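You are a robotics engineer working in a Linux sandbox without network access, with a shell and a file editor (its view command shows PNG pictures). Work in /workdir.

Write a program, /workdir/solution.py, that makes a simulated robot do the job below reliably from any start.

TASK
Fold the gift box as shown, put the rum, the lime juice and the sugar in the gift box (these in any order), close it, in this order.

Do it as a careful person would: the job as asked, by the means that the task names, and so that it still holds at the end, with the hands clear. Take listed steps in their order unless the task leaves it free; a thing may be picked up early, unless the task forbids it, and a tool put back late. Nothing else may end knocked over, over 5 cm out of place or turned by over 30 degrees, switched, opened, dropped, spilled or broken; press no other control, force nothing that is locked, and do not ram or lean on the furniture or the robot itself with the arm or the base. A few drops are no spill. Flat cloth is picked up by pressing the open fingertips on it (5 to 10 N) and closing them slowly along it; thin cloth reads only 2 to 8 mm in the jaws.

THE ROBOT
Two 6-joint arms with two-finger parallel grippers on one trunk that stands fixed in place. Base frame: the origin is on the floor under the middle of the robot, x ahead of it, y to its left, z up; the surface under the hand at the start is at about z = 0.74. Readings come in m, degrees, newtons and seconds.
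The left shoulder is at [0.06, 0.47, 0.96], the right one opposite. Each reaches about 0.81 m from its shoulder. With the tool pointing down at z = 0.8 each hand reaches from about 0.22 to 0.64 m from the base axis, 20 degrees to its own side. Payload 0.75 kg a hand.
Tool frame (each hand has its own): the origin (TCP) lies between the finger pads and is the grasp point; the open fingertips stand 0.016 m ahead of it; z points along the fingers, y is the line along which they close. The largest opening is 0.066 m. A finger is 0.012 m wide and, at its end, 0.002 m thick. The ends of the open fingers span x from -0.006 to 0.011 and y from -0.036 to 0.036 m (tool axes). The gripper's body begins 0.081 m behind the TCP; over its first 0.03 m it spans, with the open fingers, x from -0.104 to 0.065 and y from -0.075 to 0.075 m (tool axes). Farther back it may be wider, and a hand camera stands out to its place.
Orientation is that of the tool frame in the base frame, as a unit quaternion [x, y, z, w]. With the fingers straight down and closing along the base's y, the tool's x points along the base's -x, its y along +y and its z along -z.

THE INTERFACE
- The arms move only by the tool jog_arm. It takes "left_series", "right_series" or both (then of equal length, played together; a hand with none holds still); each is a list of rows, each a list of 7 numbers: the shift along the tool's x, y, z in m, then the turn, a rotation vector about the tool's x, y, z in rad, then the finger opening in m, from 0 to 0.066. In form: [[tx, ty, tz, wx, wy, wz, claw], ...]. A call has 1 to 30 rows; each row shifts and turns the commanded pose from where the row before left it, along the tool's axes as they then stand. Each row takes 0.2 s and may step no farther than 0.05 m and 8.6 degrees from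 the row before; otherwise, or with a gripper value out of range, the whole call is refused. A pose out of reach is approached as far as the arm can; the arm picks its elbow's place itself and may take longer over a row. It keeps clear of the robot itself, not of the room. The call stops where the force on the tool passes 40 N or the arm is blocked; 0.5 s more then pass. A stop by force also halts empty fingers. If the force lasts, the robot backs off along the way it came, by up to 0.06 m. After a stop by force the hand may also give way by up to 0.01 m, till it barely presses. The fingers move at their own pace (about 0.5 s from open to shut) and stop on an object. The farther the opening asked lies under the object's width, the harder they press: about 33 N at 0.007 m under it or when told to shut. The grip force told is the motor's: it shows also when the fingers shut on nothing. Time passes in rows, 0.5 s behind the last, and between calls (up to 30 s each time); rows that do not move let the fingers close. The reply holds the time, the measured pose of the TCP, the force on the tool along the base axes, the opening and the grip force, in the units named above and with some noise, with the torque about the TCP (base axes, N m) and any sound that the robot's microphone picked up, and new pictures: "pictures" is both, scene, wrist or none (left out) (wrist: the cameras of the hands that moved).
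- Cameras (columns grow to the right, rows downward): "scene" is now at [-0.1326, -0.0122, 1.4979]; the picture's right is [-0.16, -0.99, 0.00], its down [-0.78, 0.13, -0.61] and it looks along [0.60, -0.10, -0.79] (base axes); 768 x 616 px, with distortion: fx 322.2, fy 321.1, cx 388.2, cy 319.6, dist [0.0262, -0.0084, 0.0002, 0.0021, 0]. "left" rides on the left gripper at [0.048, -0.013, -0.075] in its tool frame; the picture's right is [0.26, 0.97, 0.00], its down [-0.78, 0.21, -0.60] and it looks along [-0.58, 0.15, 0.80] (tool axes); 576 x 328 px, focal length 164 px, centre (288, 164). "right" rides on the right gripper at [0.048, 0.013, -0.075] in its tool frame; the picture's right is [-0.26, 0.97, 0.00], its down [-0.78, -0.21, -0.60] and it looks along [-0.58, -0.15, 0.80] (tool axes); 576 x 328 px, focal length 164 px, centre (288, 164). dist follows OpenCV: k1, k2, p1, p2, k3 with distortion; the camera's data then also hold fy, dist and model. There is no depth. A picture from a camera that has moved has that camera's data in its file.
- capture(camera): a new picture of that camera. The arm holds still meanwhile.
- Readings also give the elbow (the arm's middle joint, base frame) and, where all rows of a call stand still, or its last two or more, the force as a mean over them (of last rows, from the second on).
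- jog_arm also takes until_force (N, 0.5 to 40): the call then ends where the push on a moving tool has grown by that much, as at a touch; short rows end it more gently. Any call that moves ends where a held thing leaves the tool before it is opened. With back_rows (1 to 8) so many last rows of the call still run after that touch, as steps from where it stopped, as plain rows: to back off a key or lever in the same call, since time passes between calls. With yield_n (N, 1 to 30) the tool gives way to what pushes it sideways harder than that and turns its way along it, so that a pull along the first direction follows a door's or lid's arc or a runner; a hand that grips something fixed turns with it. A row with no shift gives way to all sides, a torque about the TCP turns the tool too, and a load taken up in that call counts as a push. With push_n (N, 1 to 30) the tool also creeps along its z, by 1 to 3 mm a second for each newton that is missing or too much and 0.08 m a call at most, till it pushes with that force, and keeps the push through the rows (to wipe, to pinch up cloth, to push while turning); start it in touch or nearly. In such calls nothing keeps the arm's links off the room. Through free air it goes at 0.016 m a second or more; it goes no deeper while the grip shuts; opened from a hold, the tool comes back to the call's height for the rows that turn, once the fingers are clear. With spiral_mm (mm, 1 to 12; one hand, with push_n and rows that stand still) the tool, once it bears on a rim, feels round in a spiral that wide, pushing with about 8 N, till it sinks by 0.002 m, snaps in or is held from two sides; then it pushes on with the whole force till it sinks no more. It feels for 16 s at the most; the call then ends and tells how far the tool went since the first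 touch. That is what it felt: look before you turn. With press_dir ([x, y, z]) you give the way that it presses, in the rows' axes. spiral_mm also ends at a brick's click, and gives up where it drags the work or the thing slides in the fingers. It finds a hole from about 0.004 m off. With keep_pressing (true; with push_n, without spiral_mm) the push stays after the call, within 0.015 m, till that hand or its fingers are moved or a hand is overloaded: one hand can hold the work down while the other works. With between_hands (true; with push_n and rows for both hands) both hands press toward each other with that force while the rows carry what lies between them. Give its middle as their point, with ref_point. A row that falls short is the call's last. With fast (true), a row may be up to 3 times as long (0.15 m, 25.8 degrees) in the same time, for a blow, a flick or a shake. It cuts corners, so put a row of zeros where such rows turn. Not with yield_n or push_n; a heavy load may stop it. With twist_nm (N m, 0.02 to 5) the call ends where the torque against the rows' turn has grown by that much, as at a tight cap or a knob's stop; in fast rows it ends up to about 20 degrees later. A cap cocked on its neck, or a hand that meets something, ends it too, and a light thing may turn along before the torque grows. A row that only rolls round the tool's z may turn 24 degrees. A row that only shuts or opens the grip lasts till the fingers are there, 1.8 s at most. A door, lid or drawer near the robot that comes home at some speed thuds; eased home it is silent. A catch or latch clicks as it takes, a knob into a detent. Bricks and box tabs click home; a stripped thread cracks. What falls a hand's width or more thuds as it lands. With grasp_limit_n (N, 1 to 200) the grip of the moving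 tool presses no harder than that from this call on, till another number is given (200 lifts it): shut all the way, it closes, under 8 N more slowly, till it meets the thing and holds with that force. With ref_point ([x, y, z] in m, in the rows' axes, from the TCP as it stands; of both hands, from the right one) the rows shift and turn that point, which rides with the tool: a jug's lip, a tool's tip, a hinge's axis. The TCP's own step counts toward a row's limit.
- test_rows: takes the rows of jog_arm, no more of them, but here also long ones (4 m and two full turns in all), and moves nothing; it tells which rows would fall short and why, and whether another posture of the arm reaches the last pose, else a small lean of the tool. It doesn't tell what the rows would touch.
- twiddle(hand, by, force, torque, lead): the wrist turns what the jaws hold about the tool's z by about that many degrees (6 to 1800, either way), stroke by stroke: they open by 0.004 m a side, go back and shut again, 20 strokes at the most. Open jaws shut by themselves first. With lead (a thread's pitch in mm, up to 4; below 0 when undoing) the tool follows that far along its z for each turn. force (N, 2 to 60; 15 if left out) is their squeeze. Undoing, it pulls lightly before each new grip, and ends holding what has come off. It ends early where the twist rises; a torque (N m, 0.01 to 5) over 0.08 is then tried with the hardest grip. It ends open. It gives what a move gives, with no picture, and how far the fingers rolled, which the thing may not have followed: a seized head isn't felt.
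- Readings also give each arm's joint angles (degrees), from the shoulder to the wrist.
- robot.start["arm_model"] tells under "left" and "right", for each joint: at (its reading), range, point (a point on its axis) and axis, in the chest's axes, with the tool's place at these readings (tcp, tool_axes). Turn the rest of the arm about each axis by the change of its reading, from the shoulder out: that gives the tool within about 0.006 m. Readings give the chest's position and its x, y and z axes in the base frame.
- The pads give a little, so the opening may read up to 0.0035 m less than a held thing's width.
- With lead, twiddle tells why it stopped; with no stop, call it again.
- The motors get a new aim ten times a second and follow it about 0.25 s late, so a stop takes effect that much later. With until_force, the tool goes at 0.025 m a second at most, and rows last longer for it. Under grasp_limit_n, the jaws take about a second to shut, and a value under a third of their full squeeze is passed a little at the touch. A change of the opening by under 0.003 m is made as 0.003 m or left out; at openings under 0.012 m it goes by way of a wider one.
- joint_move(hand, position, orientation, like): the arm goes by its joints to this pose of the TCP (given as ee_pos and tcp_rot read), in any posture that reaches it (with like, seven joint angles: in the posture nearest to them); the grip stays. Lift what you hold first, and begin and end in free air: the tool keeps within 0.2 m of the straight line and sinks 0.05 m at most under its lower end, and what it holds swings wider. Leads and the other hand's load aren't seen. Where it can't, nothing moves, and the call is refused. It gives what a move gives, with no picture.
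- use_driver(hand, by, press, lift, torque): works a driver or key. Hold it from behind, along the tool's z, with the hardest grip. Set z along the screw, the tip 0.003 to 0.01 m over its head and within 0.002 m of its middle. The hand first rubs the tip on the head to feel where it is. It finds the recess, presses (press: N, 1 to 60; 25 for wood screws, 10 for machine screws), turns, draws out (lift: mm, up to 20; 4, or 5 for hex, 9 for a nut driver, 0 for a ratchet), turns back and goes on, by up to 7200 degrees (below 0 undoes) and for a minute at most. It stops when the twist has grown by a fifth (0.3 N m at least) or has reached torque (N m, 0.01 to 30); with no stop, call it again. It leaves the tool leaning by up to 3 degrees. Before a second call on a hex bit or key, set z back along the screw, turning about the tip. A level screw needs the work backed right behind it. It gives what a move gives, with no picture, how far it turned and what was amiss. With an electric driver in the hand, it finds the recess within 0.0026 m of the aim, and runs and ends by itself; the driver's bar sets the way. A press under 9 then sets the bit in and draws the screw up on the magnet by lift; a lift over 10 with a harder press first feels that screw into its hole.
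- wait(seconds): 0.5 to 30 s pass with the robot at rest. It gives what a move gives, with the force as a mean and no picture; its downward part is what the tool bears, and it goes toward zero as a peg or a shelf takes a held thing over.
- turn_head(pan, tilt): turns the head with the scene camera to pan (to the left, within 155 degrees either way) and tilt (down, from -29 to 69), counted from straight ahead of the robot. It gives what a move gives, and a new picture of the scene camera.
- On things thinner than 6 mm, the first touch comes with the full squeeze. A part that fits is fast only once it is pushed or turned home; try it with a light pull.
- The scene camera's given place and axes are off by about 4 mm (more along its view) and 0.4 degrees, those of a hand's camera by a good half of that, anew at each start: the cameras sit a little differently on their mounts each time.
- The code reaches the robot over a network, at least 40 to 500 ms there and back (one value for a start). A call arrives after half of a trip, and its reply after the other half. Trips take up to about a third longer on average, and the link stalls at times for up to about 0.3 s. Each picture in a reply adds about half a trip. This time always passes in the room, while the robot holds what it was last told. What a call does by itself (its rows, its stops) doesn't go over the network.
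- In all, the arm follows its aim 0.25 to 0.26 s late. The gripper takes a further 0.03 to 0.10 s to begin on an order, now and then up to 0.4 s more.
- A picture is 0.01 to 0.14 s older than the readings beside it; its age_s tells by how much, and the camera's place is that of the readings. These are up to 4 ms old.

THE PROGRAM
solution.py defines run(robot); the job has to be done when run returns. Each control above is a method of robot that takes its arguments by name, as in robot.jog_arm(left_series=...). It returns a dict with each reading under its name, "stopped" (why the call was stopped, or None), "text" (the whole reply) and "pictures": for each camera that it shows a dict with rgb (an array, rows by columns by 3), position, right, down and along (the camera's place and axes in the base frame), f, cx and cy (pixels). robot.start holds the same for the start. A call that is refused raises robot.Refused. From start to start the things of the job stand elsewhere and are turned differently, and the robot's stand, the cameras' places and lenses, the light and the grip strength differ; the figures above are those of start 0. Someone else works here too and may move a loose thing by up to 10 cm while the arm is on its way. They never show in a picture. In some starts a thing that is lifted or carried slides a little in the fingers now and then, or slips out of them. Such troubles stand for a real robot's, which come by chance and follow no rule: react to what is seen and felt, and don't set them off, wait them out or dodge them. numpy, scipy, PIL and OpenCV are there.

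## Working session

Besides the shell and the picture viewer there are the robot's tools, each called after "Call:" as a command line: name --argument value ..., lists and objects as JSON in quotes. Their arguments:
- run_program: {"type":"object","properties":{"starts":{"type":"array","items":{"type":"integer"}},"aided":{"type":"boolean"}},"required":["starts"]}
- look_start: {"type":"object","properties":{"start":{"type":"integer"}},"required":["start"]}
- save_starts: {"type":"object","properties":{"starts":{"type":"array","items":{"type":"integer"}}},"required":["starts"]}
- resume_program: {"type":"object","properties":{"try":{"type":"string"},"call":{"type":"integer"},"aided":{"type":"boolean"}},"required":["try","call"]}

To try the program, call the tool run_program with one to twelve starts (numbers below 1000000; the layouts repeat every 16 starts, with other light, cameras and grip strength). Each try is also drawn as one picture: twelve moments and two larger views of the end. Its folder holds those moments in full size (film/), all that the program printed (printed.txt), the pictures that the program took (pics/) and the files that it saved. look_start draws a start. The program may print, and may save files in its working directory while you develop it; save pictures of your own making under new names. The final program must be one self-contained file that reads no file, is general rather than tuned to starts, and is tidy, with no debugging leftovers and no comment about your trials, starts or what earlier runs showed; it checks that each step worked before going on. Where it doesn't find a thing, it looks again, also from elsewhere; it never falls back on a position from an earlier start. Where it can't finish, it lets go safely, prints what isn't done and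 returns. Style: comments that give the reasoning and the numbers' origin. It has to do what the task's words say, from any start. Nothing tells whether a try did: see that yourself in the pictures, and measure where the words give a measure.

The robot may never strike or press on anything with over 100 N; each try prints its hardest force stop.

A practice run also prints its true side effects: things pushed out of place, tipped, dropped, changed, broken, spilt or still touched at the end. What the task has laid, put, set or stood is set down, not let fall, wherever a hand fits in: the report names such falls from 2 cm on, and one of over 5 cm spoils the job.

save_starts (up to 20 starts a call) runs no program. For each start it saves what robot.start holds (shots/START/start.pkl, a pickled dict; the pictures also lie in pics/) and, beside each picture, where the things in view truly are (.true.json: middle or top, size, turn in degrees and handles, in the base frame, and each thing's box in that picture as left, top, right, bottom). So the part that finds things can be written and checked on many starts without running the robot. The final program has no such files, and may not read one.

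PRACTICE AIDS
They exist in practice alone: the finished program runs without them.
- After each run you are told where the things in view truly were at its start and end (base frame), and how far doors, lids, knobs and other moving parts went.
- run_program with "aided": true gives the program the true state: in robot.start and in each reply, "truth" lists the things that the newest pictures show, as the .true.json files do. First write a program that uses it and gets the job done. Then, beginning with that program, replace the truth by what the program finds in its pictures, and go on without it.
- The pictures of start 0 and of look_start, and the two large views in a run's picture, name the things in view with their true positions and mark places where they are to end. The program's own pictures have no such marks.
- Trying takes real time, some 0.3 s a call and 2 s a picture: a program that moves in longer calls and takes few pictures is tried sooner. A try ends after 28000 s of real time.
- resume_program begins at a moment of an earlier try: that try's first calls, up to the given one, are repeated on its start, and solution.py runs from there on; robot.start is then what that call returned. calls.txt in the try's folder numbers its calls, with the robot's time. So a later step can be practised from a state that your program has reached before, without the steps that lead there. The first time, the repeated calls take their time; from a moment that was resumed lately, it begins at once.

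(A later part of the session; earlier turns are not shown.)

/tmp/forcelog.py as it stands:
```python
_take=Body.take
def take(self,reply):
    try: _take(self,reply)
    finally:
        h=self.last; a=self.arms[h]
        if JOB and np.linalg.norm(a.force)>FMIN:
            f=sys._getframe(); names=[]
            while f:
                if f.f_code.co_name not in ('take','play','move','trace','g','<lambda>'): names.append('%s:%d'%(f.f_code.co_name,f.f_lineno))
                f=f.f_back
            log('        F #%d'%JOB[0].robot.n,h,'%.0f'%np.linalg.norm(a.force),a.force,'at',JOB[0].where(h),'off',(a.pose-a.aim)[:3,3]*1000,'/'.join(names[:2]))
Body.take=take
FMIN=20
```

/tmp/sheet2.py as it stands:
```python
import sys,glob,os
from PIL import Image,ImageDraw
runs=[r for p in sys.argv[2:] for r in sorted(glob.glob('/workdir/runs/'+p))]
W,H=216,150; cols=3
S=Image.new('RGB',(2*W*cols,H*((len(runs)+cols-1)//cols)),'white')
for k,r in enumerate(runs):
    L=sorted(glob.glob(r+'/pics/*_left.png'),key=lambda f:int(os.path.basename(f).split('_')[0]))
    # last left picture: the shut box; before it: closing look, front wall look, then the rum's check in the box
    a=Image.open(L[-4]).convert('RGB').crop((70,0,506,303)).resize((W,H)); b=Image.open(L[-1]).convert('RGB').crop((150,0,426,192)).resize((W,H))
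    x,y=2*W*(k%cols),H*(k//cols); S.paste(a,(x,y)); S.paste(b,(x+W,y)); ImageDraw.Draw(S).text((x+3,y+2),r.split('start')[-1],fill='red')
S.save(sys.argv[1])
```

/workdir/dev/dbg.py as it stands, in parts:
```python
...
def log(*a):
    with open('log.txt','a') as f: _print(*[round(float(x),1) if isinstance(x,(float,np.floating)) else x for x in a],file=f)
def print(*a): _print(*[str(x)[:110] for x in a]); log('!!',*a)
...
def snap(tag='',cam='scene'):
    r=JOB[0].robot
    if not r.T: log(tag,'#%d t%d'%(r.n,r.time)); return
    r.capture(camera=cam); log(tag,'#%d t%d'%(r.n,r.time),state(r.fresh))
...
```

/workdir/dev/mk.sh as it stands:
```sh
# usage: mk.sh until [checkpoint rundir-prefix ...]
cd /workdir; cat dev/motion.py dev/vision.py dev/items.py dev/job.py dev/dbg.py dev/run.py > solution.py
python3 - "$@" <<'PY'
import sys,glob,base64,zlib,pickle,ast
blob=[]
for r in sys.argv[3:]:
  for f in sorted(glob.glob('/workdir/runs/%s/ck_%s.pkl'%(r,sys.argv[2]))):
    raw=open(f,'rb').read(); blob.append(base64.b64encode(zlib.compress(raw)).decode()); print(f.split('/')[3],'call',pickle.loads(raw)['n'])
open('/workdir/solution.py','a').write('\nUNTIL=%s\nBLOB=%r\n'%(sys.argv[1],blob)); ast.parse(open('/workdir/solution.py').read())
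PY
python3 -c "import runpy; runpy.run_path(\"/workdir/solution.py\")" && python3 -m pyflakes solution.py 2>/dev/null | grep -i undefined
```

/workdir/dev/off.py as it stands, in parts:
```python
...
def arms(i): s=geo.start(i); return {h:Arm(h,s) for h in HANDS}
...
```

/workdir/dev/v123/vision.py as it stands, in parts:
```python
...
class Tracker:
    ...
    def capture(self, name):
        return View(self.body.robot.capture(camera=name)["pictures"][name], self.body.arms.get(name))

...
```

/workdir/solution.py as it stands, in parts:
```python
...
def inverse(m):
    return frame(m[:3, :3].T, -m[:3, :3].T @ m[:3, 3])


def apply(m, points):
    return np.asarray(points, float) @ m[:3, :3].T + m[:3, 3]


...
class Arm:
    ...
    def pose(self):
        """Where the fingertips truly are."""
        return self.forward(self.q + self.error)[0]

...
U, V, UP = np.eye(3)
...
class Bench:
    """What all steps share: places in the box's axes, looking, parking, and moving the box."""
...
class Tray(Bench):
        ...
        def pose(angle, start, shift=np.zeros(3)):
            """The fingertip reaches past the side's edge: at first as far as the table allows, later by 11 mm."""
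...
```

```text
truly, at the end (base frame, m): gift box wall top middle [0.368, 0.163, 0.795], turned to 82.6 degrees (shut 90.0, open 0.0); gift box front wall middle [0.368, 0.167, 0.768], turned to 89.5 degrees (shut 90.0, open 0.0); gift box inner wall middle [0.368, 0.16, 0.769], turned to 96.6 degrees (shut 90.0, open 0.0); gift box lid middle [0.367, 0.064, 0.792], turned to 93.1 degrees (shut 90.0, open 0.0); gift box right side middle [0.276, 0.07, 0.768], turned to 90.1 degrees (shut 90.0, open 0.0); gift box right lid wing middle [0.282, 0.067, 0.771], turned to 95.2 degrees (shut 90.0, open 0.0); gift box left side middle [0.459, 0.07, 0.768], turned to 89.8 degrees (shut 90.0, open 0.0)
truly, parts that move: gift box left lid wing turns from 90 (shut) to 0 (open) degrees: 0 at the start, -0.3 to 164.4 on the way, 95.5 at the end; gift box left back ear turns from 90 (shut) to 0 (open) degrees: 0 at the start, -77.8 to 172 on the way, 97.2 at the end; gift box lid turns from 90 (shut) to 0 (open) degrees: 0 at the start, -2.6 to 93.3 on the way, 93.1 at the end; gift box front wall turns from 90 (shut) to 0 (open) degrees: -0 at the start, -0.1 to 90.5 on the way, 89.5 at the end; gift box back wall turns from 90 (shut) to 0 (open) degrees: -0 at the start, -3 to 90.9 on the way, 88.6 at the end; gift box wall top turns from 90 (shut) to 0 (open) degrees: -0 at the start, -0 to 97.7 on the way, 82.6 at the end; gift box inner wall turns from 90 (shut) to 0 (open) degrees: -0 at the start, -0 to 110.5 on the way, 96.6 at the end; gift box left front ear turns from 90 (shut) to 0 (open) degrees: -0 at the start, -77.8 to 162.9 on the way, 89.6 at the end
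The box is folded, filled and closed.

start 326: the program ran to its end; ended at 1533 s after 680 calls; force stops 0; side effects: none; picture: runs/123_start326/film.png
truly, at the start (base frame, m): gift box middle [0.31, -0.081, 0.741], turned 162.0 degrees; rum middle [0.446, 0.311, 0.751], turned 176.0 degrees; gift box inside top [0.31, -0.082, 0.743], turned 162.0 degrees; lime juice middle [0.476, -0.393, 0.75], turned -163.0 degrees; sugar middle [0.368, -0.46, 0.751], turned -113.0 degrees; gift box front wall middle [0.348, 0.037, 0.741], turned to -0.0 degrees (shut 90.0, open 0.0); gift box wall top middle [0.357, 0.065, 0.741], turned to -0.0 degrees (shut 90.0, open 0.0); gift box inner wall middle [0.366, 0.093, 0.741], turned to -0.0 degrees (shut 90.0, open 0.0); gift box left front ear middle [0.46, 0.0, 0.741], turned to -0.0 degrees (shut 90.0, open 0.0); gift box right front ear middle [0.235, 0.072, 0.741], turned to -0.0 degrees (shut 90.0, open 0.0); gift box left side middle [0.423, -0.117, 0.741], turned to 0.0 degrees (shut 90.0, open 0.0); gift box right side middle [0.198, -0.045, 0.741], turned to 0.0 degrees (shut 90.0, open 0.0); gift box left lid wing middle [0.339, -0.347, 0.741], turned to 0.0 degrees (shut 90.0, open 0.0); gift box left back ear middle [0.385, -0.233, 0.741], turned to 0.0 degrees (shut 90.0, open 0.0); gift box back wall middle [0.273, -0.198, 0.741], turned to -0.0 degrees (shut 90.0, open 0.0); gift box lid middle [0.237, -0.31, 0.741], turned to 0.0 degrees (shut 90.0, open 0.0)
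truly, at the end (base frame, m): gift box wall top middle [0.369, 0.167, 0.795], turned to 83.5 degrees (shut 90.0, open 0.0); gift box front wall middle [0.369, 0.17, 0.768], turned to 89.5 degrees (shut 90.0, open 0.0); gift box inner wall middle [0.369, 0.163, 0.769], turned to 95.6 degrees (shut 90.0, open 0.0); gift box lid middle [0.37, 0.067, 0.792], turned to 92.9 degrees (shut 90.0, open 0.0); gift box right side middle [0.279, 0.072, 0.768], turned to 90.7 degrees (shut 90.0, open 0.0); gift box right lid wing middle [0.285, 0.069, 0.771], turned to 95.3 degrees (shut 90.0, open 0.0); gift box left side middle [0.462, 0.075, 0.768], turned to 89.8 degrees (shut 90.0, open 0.0)
truly, parts that move: gift box front wall turns from 90 (shut) to 0 (open) degrees: -0 at the start, -0.1 to 90.5 on the way, 89.5 at the end; gift box wall top turns from 90 (shut) to 0 (open) degrees: -0 at the start, -0 to 97.4 on the way, 83.5 at the end; gift box inner wall turns from 90 (shut) to 0 (open) degrees: -0 at the start, -0 to 110.4 on the way, 95.6 at the end; gift box left front ear turns from 90 (shut) to 0 (open) degrees: -0 at the start, -76.6 to 162.7 on the way, 89.6 at the end; gift box right front ear turns from 90 (shut) to 0 (open) degrees: -0 at the start, -78.9 to 164 on the way, 89.6 at the end; gift box left side turns from 90 (shut) to 0 (open) degrees: 0 at the start, 0 to 160.6 on the way, 89.8 at the end; gift box right side turns from 90 (shut) to 0 (open) degrees: 0 at the start, 0 to 161.4 on the way, 90.7 at the end; gift box left lid wing turns from 90 (shut) to 0 (open) degrees: 0 at the start, 0 to 164.2 on the way, 95 at the end
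The box is folded, filled and closed.

start 327: the program ran to its end; ended at 1502 s after 684 calls; force stops 0; side effects: none; picture: runs/123_start327/film.png
truly, at the start (base frame, m): gift box middle [0.445, 0.128, 0.741], turned 160.0 degrees; rum middle [0.425, 0.418, 0.751], turned 18.0 degrees; gift box inside top [0.445, 0.126, 0.743], turned 160.0 degrees; lime juice middle [0.71, -0.382, 0.75], turned 52.0 degrees; sugar middle [0.423, -0.338, 0.751], turned 54.0 degrees; gift box lid middle [0.363, -0.099, 0.741], turned to 0.0 degrees (shut 90.0, open 0.0); gift box lid flap middle [0.324, -0.206, 0.741], turned to 0.0 degrees (shut 90.0, open 0.0); gift box right lid wing middle [0.26, -0.066, 0.741], turned to 0.0 degrees (shut 90.0, open 0.0); gift box left lid wing middle [0.463, -0.139, 0.741], turned to 0.0 degrees (shut 90.0, open 0.0); gift box right side middle [0.334, 0.168, 0.741], turned to 0.0 degrees (shut 90.0, open 0.0); gift box back wall middle [0.403, 0.012, 0.741], turned to -0.0 degrees (shut 90.0, open 0.0); gift box right back ear middle [0.293, 0.053, 0.741], turned to 0.0 degrees (shut 90.0, open 0.0); gift box right front ear middle [0.376, 0.283, 0.741], turned to -0.0 degrees (shut 90.0, open 0.0); gift box left back ear middle [0.514, -0.028, 0.741], turned to 0.0 degrees (shut 90.0, open 0.0); gift box front wall middle [0.487, 0.244, 0.741], turned to -0.0 degrees (shut 90.0, open 0.0); gift box wall top middle [0.497, 0.272, 0.741], turned to -0.0 degrees (shut 90.0, open 0.0)
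truly, at the end (base frame, m): gift box wall top middle [0.367, 0.163, 0.795], turned to 81.4 degrees (shut 90.0, open 0.0); gift box front wall middle [0.367, 0.166, 0.768], turned to 89.5 degrees (shut 90.0, open 0.0); gift box inner wall middle [0.367, 0.159, 0.769], turned to 97.8 degrees (shut 90.0, open 0.0); gift box lid middle [0.367, 0.063, 0.792], turned to 93.1 degrees (shut 90.0, open 0.0); gift box right side middle [0.276, 0.07, 0.768], turned to 90.0 degrees (shut 90.0, open 0.0); gift box right lid wing middle [0.282, 0.066, 0.771], turned to 93.8 degrees (shut 90.0, open 0.0); gift box left side middle [0.459, 0.069, 0.768], turned to 90.3 degrees (shut 90.0, open 0.0); gift box back wall middle [0.367, -0.028, 0.768], turned to 88.7 degrees (shut 90.0, open 0.0)
truly, parts that move: gift box lid turns from 90 (shut) to 0 (open) degrees: 0 at the start, -2.7 to 93.1 on the way, 93.1 at the end; gift box lid flap turns from 90 (shut) to 0 (open) degrees: 0 at the start, -11.3 to 141.2 on the way, 86.9 at the end; gift box right lid wing turns from 90 (shut) to 0 (open) degrees: 0 at the start, 0 to 163.1 on the way, 93.8 at the end; gift box left lid wing turns from 90 (shut) to 0 (open) degrees: 0 at the start, 0 to 161.5 on the way, 92.8 at the end; gift box right side turns from 90 (shut) to 0 (open) degrees: 0 at the start, 0 to 161.4 on the way, 90 at the end; gift box back wall turns from 90 (shut) to 0 (open) degrees: -0 at the start, -3.1 to 90.8 on the way, 88.7 at the end; gift box right back ear turns from 90 (shut) to 0 (open) degrees: 0 at the start, -78.9 to 172 on the way, 98.1 at the end; gift box right front ear turns from 90 (shut) to 0 (open) degrees: -0 at the start, -78.9 to 163 on the way, 89.6 at the end
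The box is folded, filled and closed.

start 328: the program ran to its end; ended at 1774 s after 707 calls; force stops 0; side effects: none; picture: runs/123_start328/film.png
truly, at the start (base frame, m): gift box middle [0.431, 0.099, 0.741], turned 146.0 degrees; rum middle [0.298, 0.509, 0.751], turned 49.0 degrees; gift box inside top [0.43, 0.097, 0.743], turned 146.0 degrees; lime juice middle [0.48, -0.233, 0.75], turned -150.0 degrees; sugar middle [0.364, -0.393, 0.751], turned -129.0 degrees; gift box right side middle [0.333, 0.165, 0.741], turned to 0.0 degrees (shut 90.0, open 0.0); gift box right front ear middle [0.401, 0.266, 0.741], turned to -0.0 degrees (shut 90.0, open 0.0); gift box lid middle [0.297, -0.102, 0.741], turned to 0.0 degrees (shut 90.0, open 0.0); gift box front wall middle [0.499, 0.201, 0.741], turned to -0.0 degrees (shut 90.0, open 0.0); gift box left lid wing middle [0.384, -0.165, 0.741], turned to 0.0 degrees (shut 90.0, open 0.0); gift box back wall middle [0.362, -0.004, 0.741], turned to -0.0 degrees (shut 90.0, open 0.0); gift box wall top middle [0.516, 0.226, 0.741], turned to -0.0 degrees (shut 90.0, open 0.0); gift box left back ear middle [0.461, -0.069, 0.741], turned to 0.0 degrees (shut 90.0, open 0.0); gift box right back ear middle [0.265, 0.063, 0.741], turned to 0.0 degrees (shut 90.0, open 0.0); gift box inner wall middle [0.532, 0.251, 0.741], turned to -0.0 degrees (shut 90.0, open 0.0); gift box lid flap middle [0.234, -0.196, 0.741], turned to 0.0 degrees (shut 90.0, open 0.0)
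truly, at the end (base frame, m): gift box wall top middle [0.362, 0.162, 0.795], turned to 82.9 degrees (shut 90.0, open 0.0); gift box front wall middle [0.362, 0.166, 0.768], turned to 89.5 degrees (shut 90.0, open 0.0); gift box inner wall middle [0.362, 0.158, 0.769], turned to 96.3 degrees (shut 90.0, open 0.0); gift box lid flap middle [0.362, 0.154, 0.769], turned to 87.5 degrees (shut 90.0, open 0.0); gift box lid middle [0.363, 0.063, 0.793], turned to 92.5 degrees (shut 90.0, open 0.0); gift box right side middle [0.271, 0.068, 0.768], turned to 90.2 degrees (shut 90.0, open 0.0); gift box right lid wing middle [0.277, 0.065, 0.772], turned to 94.3 degrees (shut 90.0, open 0.0); gift box left side middle [0.454, 0.069, 0.768], turned to 89.8 degrees (shut 90.0, open 0.0); gift box back wall middle [0.363, -0.028, 0.768], turned to 88.6 degrees (shut 90.0, open 0.0)
truly, parts that move: gift box right side turns from 90 (shut) to 0 (open) degrees: 0 at the start, 0 to 161 on the way, 90.2 at the end; gift box right front ear turns from 90 (shut) to 0 (open) degrees: -0 at the start, -78.3 to 161.8 on the way, 89.6 at the end; gift box lid turns from 90 (shut) to 0 (open) degrees: 0 at the start, -4.6 to 92.9 on the way, 92.5 at the end; gift box front wall turns from 90 (shut) to 0 (open) degrees: -0 at the start, -0.1 to 90.5 on the way, 89.5 at the end; gift box left lid wing turns from 90 (shut) to 0 (open) degrees: 0 at the start, 0 to 154.7 on the way, 90 at the end; gift box back wall turns from 90 (shut) to 0 (open) degrees: -0 at the start, -3 to 90.9 on the way, 88.6 at the end; gift box wall top turns from 90 (shut) to 0 (open) degrees: -0 at the start, -0 to 97.6 on the way, 82.9 at the end; gift box left back ear turns from 90 (shut) to 0 (open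) degrees: 0 at the start, -77.3 to 172 on the way, 97.8 at the end
clear the table: stopped in row 3 (right hand): the held thing left the tool; the commanded pose is now the measured one
clear the table: stopped in row 1 (right hand): the held thing left the tool; the commanded pose is now the measured one
clear the table: stopped in row 6 (right hand): the held thing left the tool; the commanded pose is now the measured one
The box is folded, filled and closed.

start 329: the program ran to its end; ended at 1447 s after 626 calls; force stops 0; side effects: none; picture: runs/123_start329/film.png
truly, at the start (base frame, m): gift box middle [0.406, 0.096, 0.741], turned 180.0 degrees; rum middle [0.667, 0.404, 0.751], turned 123.0 degrees; gift box inside top [0.405, 0.094, 0.743], turned 180.0 degrees; lime juice middle [0.609, -0.444, 0.75], turned 69.0 degrees; sugar middle [0.325, -0.393, 0.751], turned -136.0 degrees; gift box right side middle [0.287, 0.097, 0.741], turned to 0.0 degrees (shut 90.0, open 0.0); gift box right front ear middle [0.288, 0.219, 0.741], turned to -0.0 degrees (shut 90.0, open 0.0); gift box front wall middle [0.406, 0.219, 0.741], turned to -0.0 degrees (shut 90.0, open 0.0); gift box right back ear middle [0.287, -0.026, 0.741], turned to 0.0 degrees (shut 90.0, open 0.0); gift box wall top middle [0.407, 0.249, 0.741], turned to -0.0 degrees (shut 90.0, open 0.0); gift box back wall middle [0.405, -0.027, 0.741], turned to -0.0 degrees (shut 90.0, open 0.0); gift box inner wall middle [0.407, 0.278, 0.741], turned to -0.0 degrees (shut 90.0, open 0.0); gift box left side middle [0.524, 0.095, 0.741], turned to 0.0 degrees (shut 90.0, open 0.0); gift box lid flap middle [0.403, -0.259, 0.741], turned to 0.0 degrees (shut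 90.0, open 0.0); gift box lid middle [0.404, -0.145, 0.741], turned to 0.0 degrees (shut 90.0, open 0.0); gift box right lid wing middle [0.296, -0.148, 0.741], turned to 0.0 degrees (shut 90.0, open 0.0)
truly, at the end (base frame, m): gift box wall top middle [0.363, 0.164, 0.795], turned to 79.6 degrees (shut 90.0, open 0.0); gift box front wall middle [0.363, 0.167, 0.768], turned to 89.6 degrees (shut 90.0, open 0.0); gift box inner wall middle [0.363, 0.16, 0.77], turned to 99.5 degrees (shut 90.0, open 0.0); gift box lid flap middle [0.363, 0.156, 0.768], turned to 87.2 degrees (shut 90.0, open 0.0); gift box lid middle [0.364, 0.064, 0.792], turned to 92.8 degrees (shut 90.0, open 0.0); gift box right side middle [0.273, 0.07, 0.768], turned to 90.8 degrees (shut 90.0, open 0.0); gift box right lid wing middle [0.278, 0.067, 0.772], turned to 94.4 degrees (shut 90.0, open 0.0); gift box left side middle [0.455, 0.071, 0.768], turned to 89.7 degrees (shut 90.0, open 0.0)
truly, parts that move: gift box right side turns from 90 (shut) to 0 (open) degrees: 0 at the start, 0 to 160.9 on the way, 90.8 at the end; gift box right front ear turns from 90 (shut) to 0 (open) degrees: -0 at the start, -77.9 to 162.6 on the way, 89.6 at the end; gift box front wall turns from 90 (shut) to 0 (open) degrees: -0 at the start, -0.1 to 90.6 on the way, 89.6 at the end; gift box right back ear turns from 90 (shut) to 0 (open) degrees: 0 at the start, -77.8 to 172 on the way, 97.4 at the end; gift box wall top turns from 90 (shut) to 0 (open) degrees: -0 at the start, -0 to 96.1 on the way, 79.6 at the end; gift box back wall turns from 90 (shut) to 0 (open) degrees: -0 at the start, -3.2 to 90.8 on the way, 88.5 at the end; gift box inner wall turns from 90 (shut) to 0 (open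) degrees: -0 at the start, -0 to 110.7 on the way, 99.5 at the end; gift box left side turns from 90 (shut) to 0 (open) degrees: 0 at the start, 0 to 160.6 on the way, 89.7 at the end
The box is folded, filled and closed.

start 330: the program ran to its end; ended at 1716 s after 697 calls; force stops 0; side effects: none; picture: runs/123_start330/film.png
truly, at the start (base frame, m): gift box middle [0.432, 0.045, 0.741], turned 157.0 degrees; rum middle [0.528, 0.478, 0.751], turned -114.0 degrees; gift box inside top [0.431, 0.043, 0.743], turned 157.0 degrees; lime juice middle [0.513, -0.306, 0.75], turned 28.0 degrees; sugar middle [0.296, -0.397, 0.751], turned 179.0 degrees; gift box lid middle [0.339, -0.178, 0.741], turned to 0.0 degrees (shut 90.0, open 0.0); gift box back wall middle [0.384, -0.069, 0.741], turned to -0.0 degrees (shut 90.0, open 0.0); gift box left lid wing middle [0.438, -0.223, 0.741], turned to 0.0 degrees (shut 90.0, open 0.0); gift box left back ear middle [0.494, -0.114, 0.741], turned to 0.0 degrees (shut 90.0, open 0.0); gift box right lid wing middle [0.238, -0.14, 0.741], turned to 0.0 degrees (shut 90.0, open 0.0); gift box lid flap middle [0.296, -0.283, 0.741], turned to 0.0 degrees (shut 90.0, open 0.0); gift box right side middle [0.323, 0.09, 0.741], turned to 0.0 degrees (shut 90.0, open 0.0); gift box right back ear middle [0.276, -0.023, 0.741], turned to 0.0 degrees (shut 90.0, open 0.0); gift box right front ear middle [0.37, 0.203, 0.741], turned to -0.0 degrees (shut 90.0, open 0.0); gift box left side middle [0.541, -0.001, 0.741], turned to 0.0 degrees (shut 90.0, open 0.0); gift box front wall middle [0.479, 0.159, 0.741], turned to -0.0 degrees (shut 90.0, open 0.0)
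truly, at the end (base frame, m): gift box wall top middle [0.36, 0.168, 0.795], turned to 81.4 degrees (shut 90.0, open 0.0); gift box front wall middle [0.36, 0.171, 0.768], turned to 89.5 degrees (shut 90.0, open 0.0); gift box inner wall middle [0.36, 0.164, 0.769], turned to 97.7 degrees (shut 90.0, open 0.0); gift box lid flap middle [0.36, 0.16, 0.772], turned to 88.5 degrees (shut 90.0, open 0.0); gift box lid middle [0.362, 0.068, 0.794], turned to 91.5 degrees (shut 90.0, open 0.0); gift box right lid wing middle [0.277, 0.071, 0.773], turned to 95.3 degrees (shut 90.0, open 0.0); gift box right side middle [0.27, 0.073, 0.768], turned to 89.8 degrees (shut 90.0, open 0.0); gift box left side middle [0.453, 0.076, 0.768], turned to 89.8 degrees (shut 90.0, open 0.0)
truly, parts that move: gift box lid turns from 90 (shut) to 0 (open) degrees: 0 at the start, -4.4 to 91.9 on the way, 91.5 at the end; gift box back wall turns from 90 (shut) to 0 (open) degrees: -0 at the start, -3 to 90.9 on the way, 88.7 at the end; gift box left lid wing turns from 90 (shut) to 0 (open) degrees: 0 at the start, -0.3 to 162.8 on the way, 94.1 at the end; gift box left back ear turns from 90 (shut) to 0 (open) degrees: 0 at the start, -75.4 to 172 on the way, 98.5 at the end; gift box right lid wing turns from 90 (shut) to 0 (open) degrees: 0 at the start, 0 to 164.8 on the way, 95.3 at the end; gift box lid flap turns from 90 (shut) to 0 (open) degrees: 0 at the start, -12.5 to 151.8 on the way, 88.5 at the end; gift box right side turns from 90 (shut) to 0 (open) degrees: 0 at the start, 0 to 161 on the way, 89.8 at the end; gift box right back ear turns from 90 (shut) to 0 (open) degrees: 0 at the start, -77.8 to 172 on the way, 98.6 at the end
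The box is folded, filled and closed.

start 331: the program ran to its end; ended at 1371 s after 619 calls; force stops 0; side effects: none; picture: runs/123_start331/film.png
truly, at the start (base frame, m): gift box middle [0.338, 0.08, 0.741], turned 161.0 degrees; rum middle [0.362, 0.434, 0.751], turned -108.0 degrees; gift box inside top [0.337, 0.079, 0.743], turned 161.0 degrees; lime juice middle [0.548, -0.469, 0.75], turned -152.0 degrees; sugar middle [0.403, -0.423, 0.751], turned -164.0 degrees; gift box left lid wing middle [0.36, -0.186, 0.741], turned to 0.0 degrees (shut 90.0, open 0.0); gift box lid middle [0.259, -0.148, 0.741], turned to 0.0 degrees (shut 90.0, open 0.0); gift box left back ear middle [0.41, -0.074, 0.741], turned to 0.0 degrees (shut 90.0, open 0.0); gift box lid flap middle [0.223, -0.255, 0.741], turned to 0.0 degrees (shut 90.0, open 0.0); gift box right side middle [0.226, 0.118, 0.741], turned to 0.0 degrees (shut 90.0, open 0.0); gift box back wall middle [0.298, -0.036, 0.741], turned to -0.0 degrees (shut 90.0, open 0.0); gift box right back ear middle [0.186, 0.002, 0.741], turned to 0.0 degrees (shut 90.0, open 0.0); gift box front wall middle [0.378, 0.197, 0.741], turned to -0.0 degrees (shut 90.0, open 0.0); gift box right front ear middle [0.266, 0.234, 0.741], turned to -0.0 degrees (shut 90.0, open 0.0); gift box right lid wing middle [0.156, -0.116, 0.741], turned to 0.0 degrees (shut 90.0, open 0.0); gift box left side middle [0.449, 0.042, 0.741], turned to 0.0 degrees (shut 90.0, open 0.0)
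truly, at the end (base frame, m): gift box wall top middle [0.361, 0.168, 0.795], turned to 82.4 degrees (shut 90.0, open 0.0); gift box front wall middle [0.361, 0.171, 0.768], turned to 89.5 degrees (shut 90.0, open 0.0); gift box inner wall middle [0.361, 0.164, 0.769], turned to 96.8 degrees (shut 90.0, open 0.0); gift box lid middle [0.362, 0.068, 0.792], turned to 93.3 degrees (shut 90.0, open 0.0); gift box right side middle [0.271, 0.074, 0.768], turned to 91.4 degrees (shut 90.0, open 0.0); gift box left side middle [0.454, 0.076, 0.768], turned to 89.8 degrees (shut 90.0, open 0.0)
truly, parts that move: gift box left lid wing turns from 90 (shut) to 0 (open) degrees: 0 at the start, -0.3 to 159.5 on the way, 91.7 at the end; gift box lid turns from 90 (shut) to 0 (open) degrees: 0 at the start, -3.9 to 93.4 on the way, 93.3 at the end; gift box left back ear turns from 90 (shut) to 0 (open) degrees: 0 at the start, -77.2 to 172 on the way, 95.6 at the end; gift box lid flap turns from 90 (shut) to 0 (open) degrees: 0 at the start, -16.2 to 145.9 on the way, 86.6 at the end; gift box right side turns from 90 (shut) to 0 (open) degrees: 0 at the start, 0 to 161.5 on the way, 91.4 at the end; gift box back wall turns from 90 (shut) to 0 (open) degrees: -0 at the start, -3.1 to 90.8 on the way, 88.5 at the end; gift box right back ear turns from 90 (shut) to 0 (open) degrees: 0 at the start, -78.9 to 172 on the way, 98.3 at the end; gift box front wall turns from 90 (shut) to 0 (open) degrees: -0 at the start, -0.1 to 90.5 on the way, 89.5 at the end
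The box is folded, filled and closed.

start 332: the program ran to its end; ended at 1387 s after 652 calls; force stops 0; side effects: none; picture: runs/123_start332/film.png
truly, at the start (base frame, m): gift box middle [0.366, 0.044, 0.741], turned 153.0 degrees; rum middle [0.598, 0.412, 0.751], turned -18.0 degrees; gift box inside top [0.365, 0.043, 0.743], turned 153.0 degrees; lime juice middle [0.479, -0.361, 0.75], turned 154.0 degrees; sugar middle [0.292, -0.407, 0.751], turned 14.0 degrees; gift box right side middle [0.261, 0.098, 0.741], turned to 0.0 degrees (shut 90.0, open 0.0); gift box front wall middle [0.422, 0.154, 0.741], turned to -0.0 degrees (shut 90.0, open 0.0); gift box right front ear middle [0.316, 0.207, 0.741], turned to -0.0 degrees (shut 90.0, open 0.0); gift box wall top middle [0.435, 0.181, 0.741], turned to -0.0 degrees (shut 90.0, open 0.0); gift box back wall middle [0.31, -0.066, 0.741], turned to -0.0 degrees (shut 90.0, open 0.0); gift box left side middle [0.472, -0.009, 0.741], turned to 0.0 degrees (shut 90.0, open 0.0); gift box inner wall middle [0.448, 0.207, 0.741], turned to -0.0 degrees (shut 90.0, open 0.0); gift box right back ear middle [0.205, -0.012, 0.741], turned to 0.0 degrees (shut 90.0, open 0.0); gift box left front ear middle [0.527, 0.101, 0.741], turned to -0.0 degrees (shut 90.0, open 0.0); gift box left back ear middle [0.416, -0.118, 0.741], turned to 0.0 degrees (shut 90.0, open 0.0); gift box lid middle [0.257, -0.171, 0.741], turned to 0.0 degrees (shut 90.0, open 0.0)
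truly, at the end (base frame, m): gift box wall top middle [0.364, 0.163, 0.795], turned to 81.8 degrees (shut 90.0, open 0.0); gift box front wall middle [0.364, 0.166, 0.768], turned to 89.5 degrees (shut 90.0, open 0.0); gift box inner wall middle [0.364, 0.159, 0.769], turned to 97.4 degrees (shut 90.0, open 0.0); gift box lid flap middle [0.364, 0.155, 0.77], turned to 87.8 degrees (shut 90.0, open 0.0); gift box lid middle [0.366, 0.063, 0.793], turned to 92.2 degrees (shut 90.0, open 0.0); gift box right lid wing middle [0.28, 0.065, 0.772], turned to 94.8 degrees (shut 90.0, open 0.0); gift box right side middle [0.274, 0.068, 0.768], turned to 90.5 degrees (shut 90.0, open 0.0); gift box left side middle [0.457, 0.071, 0.768], turned to 89.8 degrees (shut 90.0, open 0.0); gift box back wall middle [0.367, -0.028, 0.768], turned to 88.6 degrees (shut 90.0, open 0.0)
truly, parts that move: gift box right side turns from 90 (shut) to 0 (open) degrees: 0 at the start, 0 to 161.3 on the way, 90.5 at the end; gift box front wall turns from 90 (shut) to 0 (open) degrees: -0 at the start, -0.1 to 90.5 on the way, 89.5 at the end; gift box right front ear turns from 90 (shut) to 0 (open) degrees: -0 at the start, -78.8 to 162.7 on the way, 89.6 at the end; gift box wall top turns from 90 (shut) to 0 (open) degrees: -0 at the start, -0 to 97.4 on the way, 81.8 at the end; gift box back wall turns from 90 (shut) to 0 (open) degrees: -0 at the start, -3.2 to 90.9 on the way, 88.6 at the end; gift box left side turns from 90 (shut) to 0 (open) degrees: 0 at the start, -0.1 to 160.4 on the way, 89.8 at the end; gift box inner wall turns from 90 (shut) to 0 (open) degrees: -0 at the start, -0 to 110.5 on the way, 97.4 at the end; gift box right back ear turns from 90 (shut)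 to 0 (open) degrees: 0 at the start, -78.9 to 172 on the way, 98.8 at the end
The box is folded, filled and closed.

start 333: the program ran to its end; ended at 1509 s after 649 calls; force stops 0; side effects: none; picture: runs/123_start333/film.png
truly, at the start (base frame, m): gift box middle [0.405, 0.076, 0.741], turned 163.0 degrees; rum middle [0.378, 0.393, 0.751], turned 42.0 degrees; gift box inside top [0.405, 0.075, 0.743], turned 163.0 degrees; lime juice middle [0.505, -0.307, 0.75], turned 105.0 degrees; sugar middle [0.287, -0.418, 0.751], turned 164.0 degrees; gift box right side middle [0.292, 0.11, 0.741], turned to 0.0 degrees (shut 90.0, open 0.0); gift box right front ear middle [0.327, 0.227, 0.741], turned to -0.0 degrees (shut 90.0, open 0.0); gift box right back ear middle [0.257, -0.008, 0.741], turned to 0.0 degrees (shut 90.0, open 0.0); gift box front wall middle [0.44, 0.195, 0.741], turned to -0.0 degrees (shut 90.0, open 0.0); gift box back wall middle [0.37, -0.042, 0.741], turned to -0.0 degrees (shut 90.0, open 0.0); gift box wall top middle [0.449, 0.223, 0.741], turned to -0.0 degrees (shut 90.0, open 0.0); gift box left side middle [0.519, 0.043, 0.741], turned to 0.0 degrees (shut 90.0, open 0.0); gift box left lid wing middle [0.439, -0.189, 0.741], turned to 0.0 degrees (shut 90.0, open 0.0); gift box lid flap middle [0.304, -0.264, 0.741], turned to 0.0 degrees (shut 90.0, open 0.0); gift box inner wall middle [0.457, 0.251, 0.741], turned to -0.0 degrees (shut 90.0, open 0.0); gift box lid middle [0.337, -0.155, 0.741], turned to 0.0 degrees (shut 90.0, open 0.0)
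truly, at the end (base frame, m): gift box wall top middle [0.357, 0.164, 0.795], turned to 81.7 degrees (shut 90.0, open 0.0); gift box front wall middle [0.357, 0.167, 0.768], turned to 89.5 degrees (shut 90.0, open 0.0); gift box inner wall middle [0.357, 0.16, 0.769], turned to 97.5 degrees (shut 90.0, open 0.0); gift box lid flap middle [0.357, 0.156, 0.77], turned to 87.4 degrees (shut 90.0, open 0.0); gift box lid middle [0.358, 0.064, 0.793], turned to 92.5 degrees (shut 90.0, open 0.0); gift box right lid wing middle [0.273, 0.066, 0.773], turned to 94.9 degrees (shut 90.0, open 0.0); gift box right side middle [0.267, 0.069, 0.768], turned to 89.7 degrees (shut 90.0, open 0.0); gift box left side middle [0.45, 0.072, 0.768], turned to 89.7 degrees (shut 90.0, open 0.0); gift box back wall middle [0.36, -0.027, 0.768], turned to 88.2 degrees (shut 90.0, open 0.0)
truly, parts that move: gift box right side turns from 90 (shut) to 0 (open) degrees: 0 at the start, 0 to 161.3 on the way, 89.7 at the end; gift box right front ear turns from 90 (shut) to 0 (open) degrees: -0 at the start, -78.8 to 161.5 on the way, 89.6 at the end; gift box right back ear turns from 90 (shut) to 0 (open) degrees: 0 at the start, -78.8 to 172 on the way, 94.5 at the end; gift box front wall turns from 90 (shut) to 0 (open) degrees: -0 at the start, -0.1 to 90.5 on the way, 89.5 at the end; gift box back wall turns from 90 (shut) to 0 (open) degrees: -0 at the start, -3.1 to 90.9 on the way, 88.2 at the end; gift box wall top turns from 90 (shut) to 0 (open) degrees: -0 at the start, -0 to 97.6 on the way, 81.7 at the end; gift box left side turns from 90 (shut) to 0 (open) degrees: 0 at the start, 0 to 161 on the way, 89.7 at the end; gift box left lid wing turns from 90 (shut) to 0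 (open) degrees: 0 at the start, -0.1 to 164.5 on the way, 94.8 at the end
The box is folded, filled and closed.
```

```bash
cd /workdir && python3 /tmp/sheet2.py /tmp/out.png '123_*'; cat runs/123_start328/printed.txt; ls runs/123_start328; sed -n 36,135p runs/123_start328/calls.txt | cut -c1-150
```

```text
clear the table: stopped in row 3 (right hand): the held thing left the tool; the commanded pose is now the measured one
clear the table: stopped in row 1 (right hand): the held thing left the tool; the commanded pose is now the measured one
clear the table: stopped in row 6 (right hand): the held thing left the tool; the commanded pose is now the measured one
The box is folded, filled and closed.
calls.txt
film
film.png
pics
printed.txt
solution.py
36 83.1 s joint_move
37 84.3 s capture
38 85.1 s capture
39 86.8 s capture
40 89.5 s capture
41 96.1 s jog_arm
42 97.3 s jog_arm
43 97.8 s capture
44 100.0 s jog_arm
45 100.3 s capture
46 102.3 s jog_arm
47 104.3 s jog_arm
48 107.0 s jog_arm
49 108.6 s jog_arm
50 110.7 s jog_arm
51 112.0 s jog_arm
52 113.6 s jog_arm
53 115.0 s jog_arm
54 116.9 s jog_arm
55 118.7 s jog_arm
56 121.8 s jog_arm
57 123.2 s jog_arm
58 125.9 s jog_arm
59 127.1 s joint_move
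60 127.5 s capture
61 134.8 s jog_arm
62 135.9 s jog_arm
63 136.4 s capture
64 138.8 s jog_arm
65 139.2 s capture
66 141.4 s jog_arm
67 143.3 s jog_arm
68 146.2 s jog_arm
69 148.8 s jog_arm
70 150.8 s jog_arm
71 152.5 s jog_arm
72 153.9 s jog_arm
73 160.2 s jog_arm
74 161.4 s joint_move
75 163.0 s jog_arm
76 164.8 s jog_arm
77 166.3 s jog_arm
78 167.4 s joint_move
79 168.9 s turn_head
80 169.6 s capture
81 170.6 s capture
82 172.2 s capture
83 174.8 s capture
84 184.4 s jog_arm
85 185.6 s jog_arm
86 186.1 s capture
87 188.6 s jog_arm
88 189.0 s capture
89 191.1 s jog_arm
90 193.0 s jog_arm
91 196.0 s jog_arm
92 197.5 s jog_arm
93 198.9 s jog_arm
94 200.7 s jog_arm
95 202.2 s jog_arm
96 208.8 s jog_arm
97 210.0 s joint_move
98 211.6 s jog_arm
99 213.3 s jog_arm
100 214.8 s jog_arm
101 216.0 s joint_move
102 217.5 s turn_head
103 218.1 s capture
104 219.1 s capture
105 220.6 s capture
106 223.1 s capture
107 232.5 s jog_arm
108 233.7 s jog_arm
109 234.1 s capture
110 236.4 s jog_arm
111 236.8 s capture
112 239.0 s jog_arm
113 241.0 s jog_arm
114 244.0 s jog_arm
115 245.6 s jog_arm
116 248.4 s jog_arm
117 250.2 s jog_arm
118 251.5 s jog_arm
119 257.7 s jog_arm
120 258.8 s joint_move
121 260.4 s jog_arm
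122 262.1 s jog_arm
123 263.7 s jog_arm
124 264.9 s joint_move
125 266.3 s turn_head
126 266.9 s capture
127 268.0 s capture
128 269.5 s capture
129 271.9 s capture
130 281.2 s jog_arm
131 282.3 s jog_arm
132 282.8 s capture
133 285.1 s jog_arm
134 285.5 s capture
135 287.8 s jog_arm
```

View /tmp/out.png

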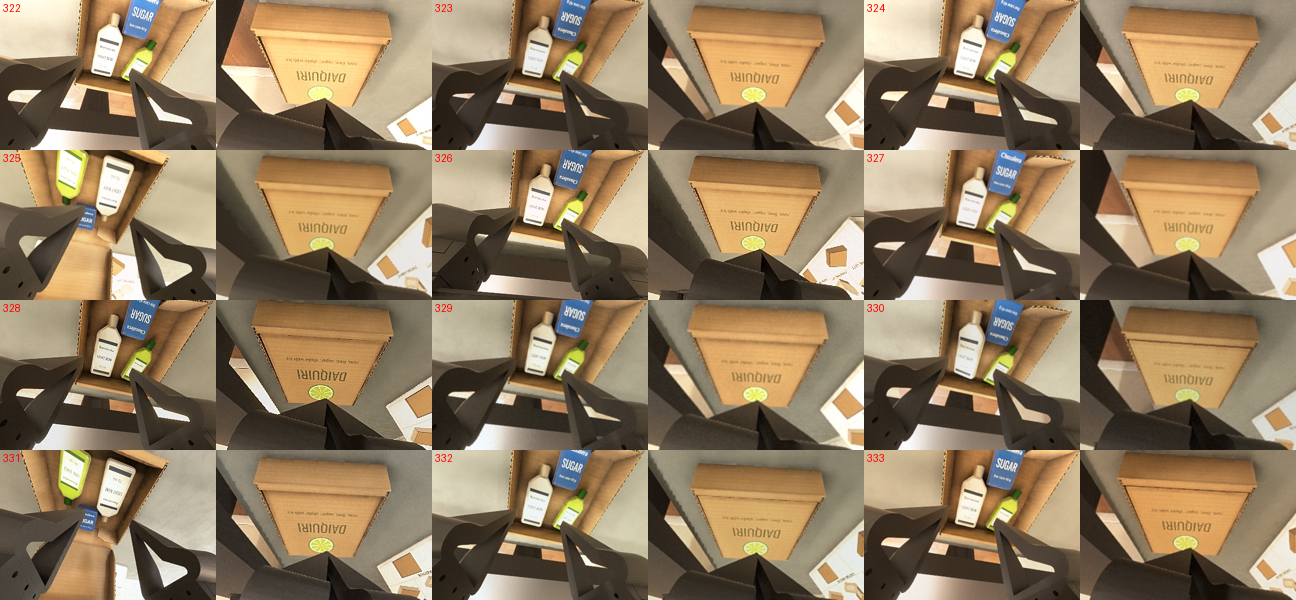

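```bash
cd /workdir && python3 - <<'EOF'
import glob,os
from PIL import Image,ImageDraw
d='runs/123_start328'
pics=sorted(glob.glob(d+'/pics/*.png'),key=lambda f:int(f.split('/')[-1].split('_')[0]))
calls=[int(l.split()[0]) for l in open(d+'/calls.txt') if 'capture' in l or 'turn_head' in l]; n=min(len(pics),len(calls)); F=dict(zip(calls[-n:],pics[-n:]))
S=Image.new('RGB',(1296,246*3),'white')
for k,c in enumerate([60,63,65,83,86,88,106,111,134]):
    im=Image.open(F[c]).convert('RGB')
    if 'scene' in F[c]: im=im.crop((330,200,690,405))
    S.paste(im.resize((432,246)),(432*(k%3),246*(k//3))); ImageDraw.Draw(S).text((432*(k%3)+3,246*(k//3)+2),str(c),fill='red')
S.save('/tmp/o1.png')
EOF
```

```text
(no output)
```

View /tmp/o1.png

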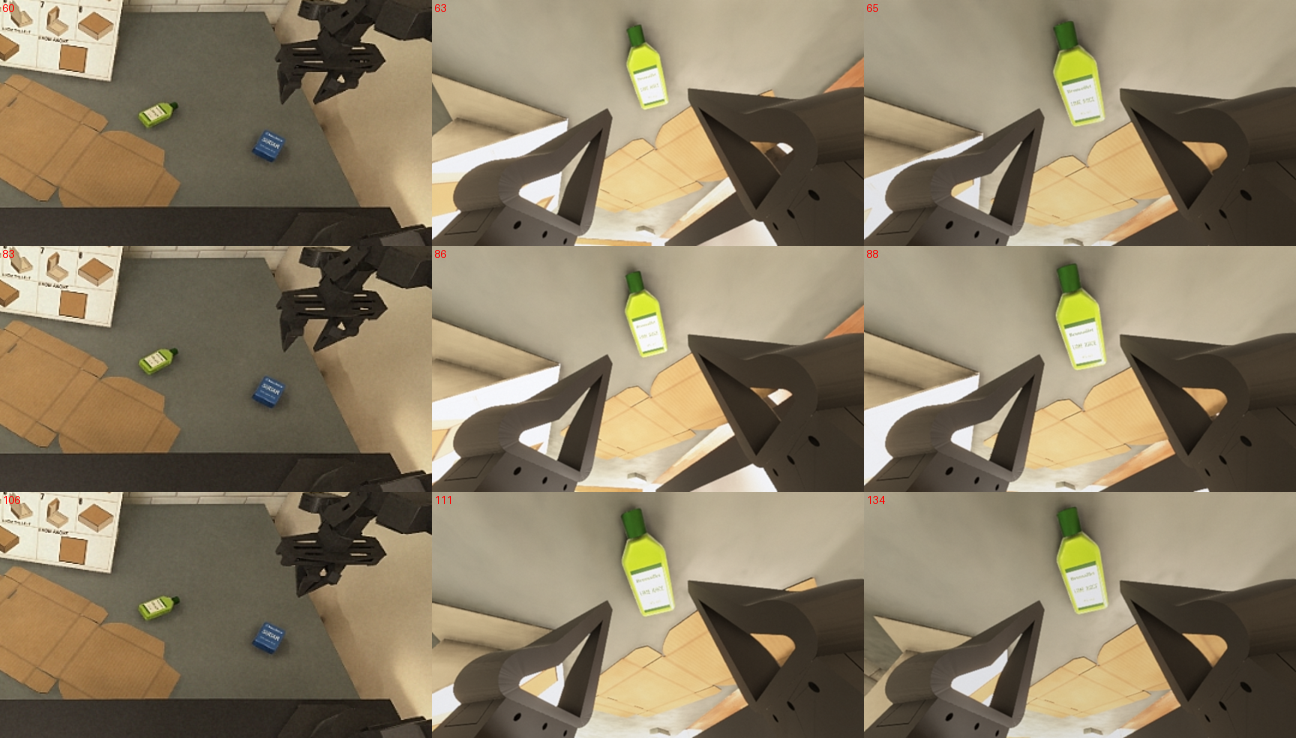

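```bash
cd /workdir && sh dev/mk.sh 2 && cat /tmp/forcelog.py >> solution.py && cat >> solution.py <<'EOF'
FMIN=30
_rise=Bench.rise
def rise(self,hand,height):
    if self.body.carrying:
        a=self.arms[hand]; it=self.body.carrying[1]
        log('      GRIP',it.name,apply(inverse(self.things[it]),a.pose[:3,3])*1000,'lean',(inverse(self.things[it])@a.pose)[:3,2]*100,'w',a.width*1000,'F',a.force,'q',np.degrees(a.q))
    _rise(self,hand,height)
    if self.body.carrying:
        log('      UP',a.pose[:3,3]*1000,'w',a.width*1000,'F',a.force); snap('      up',hand)
Bench.rise=rise
EOF
```

```text
(no output)
```

Call:
run_program --starts '[328]' --aided true

```text
start 328: the program ran to its end; ended at 181 s after 91 calls; force stops 0; side effects: none; picture: runs/124_start328/film.png
truly, at the start (base frame, m): gift box middle [0.431, 0.099, 0.741], turned 146.0 degrees; rum middle [0.298, 0.509, 0.751], turned 49.0 degrees; gift box inside top [0.43, 0.097, 0.743], turned 146.0 degrees; lime juice middle [0.48, -0.233, 0.75], turned -150.0 degrees; sugar middle [0.364, -0.393, 0.751], turned -129.0 degrees; gift box right side middle [0.333, 0.165, 0.741], turned to 0.0 degrees (shut 90.0, open 0.0); gift box right front ear middle [0.401, 0.266, 0.741], turned to -0.0 degrees (shut 90.0, open 0.0); gift box lid middle [0.297, -0.102, 0.741], turned to 0.0 degrees (shut 90.0, open 0.0); gift box front wall middle [0.499, 0.201, 0.741], turned to -0.0 degrees (shut 90.0, open 0.0); gift box left lid wing middle [0.384, -0.165, 0.741], turned to 0.0 degrees (shut 90.0, open 0.0); gift box back wall middle [0.362, -0.004, 0.741], turned to -0.0 degrees (shut 90.0, open 0.0); gift box wall top middle [0.516, 0.226, 0.741], turned to -0.0 degrees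 (shut 90.0, open 0.0); gift box left back ear middle [0.461, -0.069, 0.741], turned to 0.0 degrees (shut 90.0, open 0.0); gift box right back ear middle [0.265, 0.063, 0.741], turned to 0.0 degrees (shut 90.0, open 0.0); gift box inner wall middle [0.532, 0.251, 0.741], turned to -0.0 degrees (shut 90.0, open 0.0); gift box lid flap middle [0.234, -0.196, 0.741], turned to 0.0 degrees (shut 90.0, open 0.0)
truly, at the end (base frame, m): gift box middle [0.431, 0.099, 0.741], turned 146.0 degrees; rum middle [0.298, 0.509, 0.751], turned 49.0 degrees; gift box inside top [0.43, 0.097, 0.743], turned 146.0 degrees; lime juice middle [0.528, -0.478, 0.75], turned -152.0 degrees; sugar middle [0.375, -0.476, 0.751], turned -127.0 degrees; gift box right front ear middle [0.401, 0.266, 0.741], turned to -0.0 degrees (shut 90.0, open 0.0); gift box lid flap middle [0.234, -0.196, 0.741], turned to 0.0 degrees (shut 90.0, open 0.0); gift box right side middle [0.333, 0.165, 0.741], turned to 0.0 degrees (shut 90.0, open 0.0); gift box left lid wing middle [0.384, -0.165, 0.741], turned to 0.0 degrees (shut 90.0, open 0.0); gift box inner wall middle [0.532, 0.251, 0.741], turned to -0.0 degrees (shut 90.0, open 0.0); gift box wall top middle [0.516, 0.226, 0.741], turned to -0.0 degrees (shut 90.0, open 0.0); gift box front wall middle [0.499, 0.201, 0.741], turned to -0.0 degrees (shut 90.0, open 0.0); gift box lid middle [0.297, -0.102, 0.741], turned to 0.0 degrees (shut 90.0, open 0.0); gift box right back ear middle [0.265, 0.063, 0.741], turned to 0.0 degrees (shut 90.0, open 0.0); gift box left back ear middle [0.461, -0.069, 0.741], turned to 0.0 degrees (shut 90.0, open 0.0)
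truly, parts that move: gift box right side turns from 90 (shut) to 0 (open) degrees: 0 at the start, 0 to 0 on the way, 0 at the end; gift box right front ear turns from 90 (shut) to 0 (open) degrees: -0 at the start, -0 to -0 on the way, -0 at the end; gift box lid turns from 90 (shut) to 0 (open) degrees: 0 at the start, 0 to 0 on the way, 0 at the end; gift box front wall turns from 90 (shut) to 0 (open) degrees: -0 at the start, -0 to -0 on the way, -0 at the end; gift box left lid wing turns from 90 (shut) to 0 (open) degrees: 0 at the start, 0 to 0 on the way, 0 at the end; gift box back wall turns from 90 (shut) to 0 (open) degrees: -0 at the start, -0 to -0 on the way, -0 at the end; gift box wall top turns from 90 (shut) to 0 (open) degrees: -0 at the start, -0 to -0 on the way, -0 at the end; gift box left back ear turns from 90 (shut) to 0 (open) degrees: 0 at the start, 0 to 0 on the way, 0 at the end
```

```bash
cd /workdir && sed -n '/== 2/,$p' runs/124_start328/log.txt | grep -v "item rum" | cut -c1-200
```

```text
== 2 clear the table
      item sugar 0.91 [ 367. -395.] 51.5
      item lime juice 0.85 [ 483. -236.] -151.5
      item sugar 0.86 [ 369. -394.] 51.5
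      item sugar 0.80 [ 369. -395.] 50.0
      width right 49.4
   after pick right sugar #51 t105 
      width right 49.4
   after set_down right sugar #61 t122 sugar(375 -476 751 y-127 t0)
      item sugar 0.92 [ 379. -479.] 52.0
      item lime juice 0.80 [ 483. -234.] -150.0
      item lime juice 0.76 [ 483. -235.] -150.0
      width right 43.3
   after pick right lime juice #75 t148 lime(479 -234 750 y-150 t0)
      width right 43.3
   after set_down right lime juice #86 t169 lime(528 -478 750 y-152 t0)
      item lime juice 0.85 [ 533. -482.] -151.5
   end #91 t178 
```

```bash
cd /workdir && cat > solution.py <<'EOF'
def run(robot):
    s=robot.start
    print(s['right_ee_pos'],s['right_tcp_rot'],s['right_gripper_width'],s['right_grasp_force'])
    r=robot.capture(camera='right')
    print([(t['name'],t['centre']) for t in (r['truth']['things'] if isinstance(r['truth'],dict) else r['truth']) if 'lime' in t['name']])
    for i in range(4):
        r=robot.jog_arm(right_series=[[0,0,-0.004,0,0,0,0]]*3,pictures='wrist')
        print(r['right_ee_pos'],r['right_gripper_width'],r['right_grasp_force'],r['stopped'],[(t['centre'],t['tilt']) for t in (r['truth']['things'] if isinstance(r['truth'],dict) else r['truth']) if 'lime' in t['name']])
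EOF
```

```text
(no output)
```

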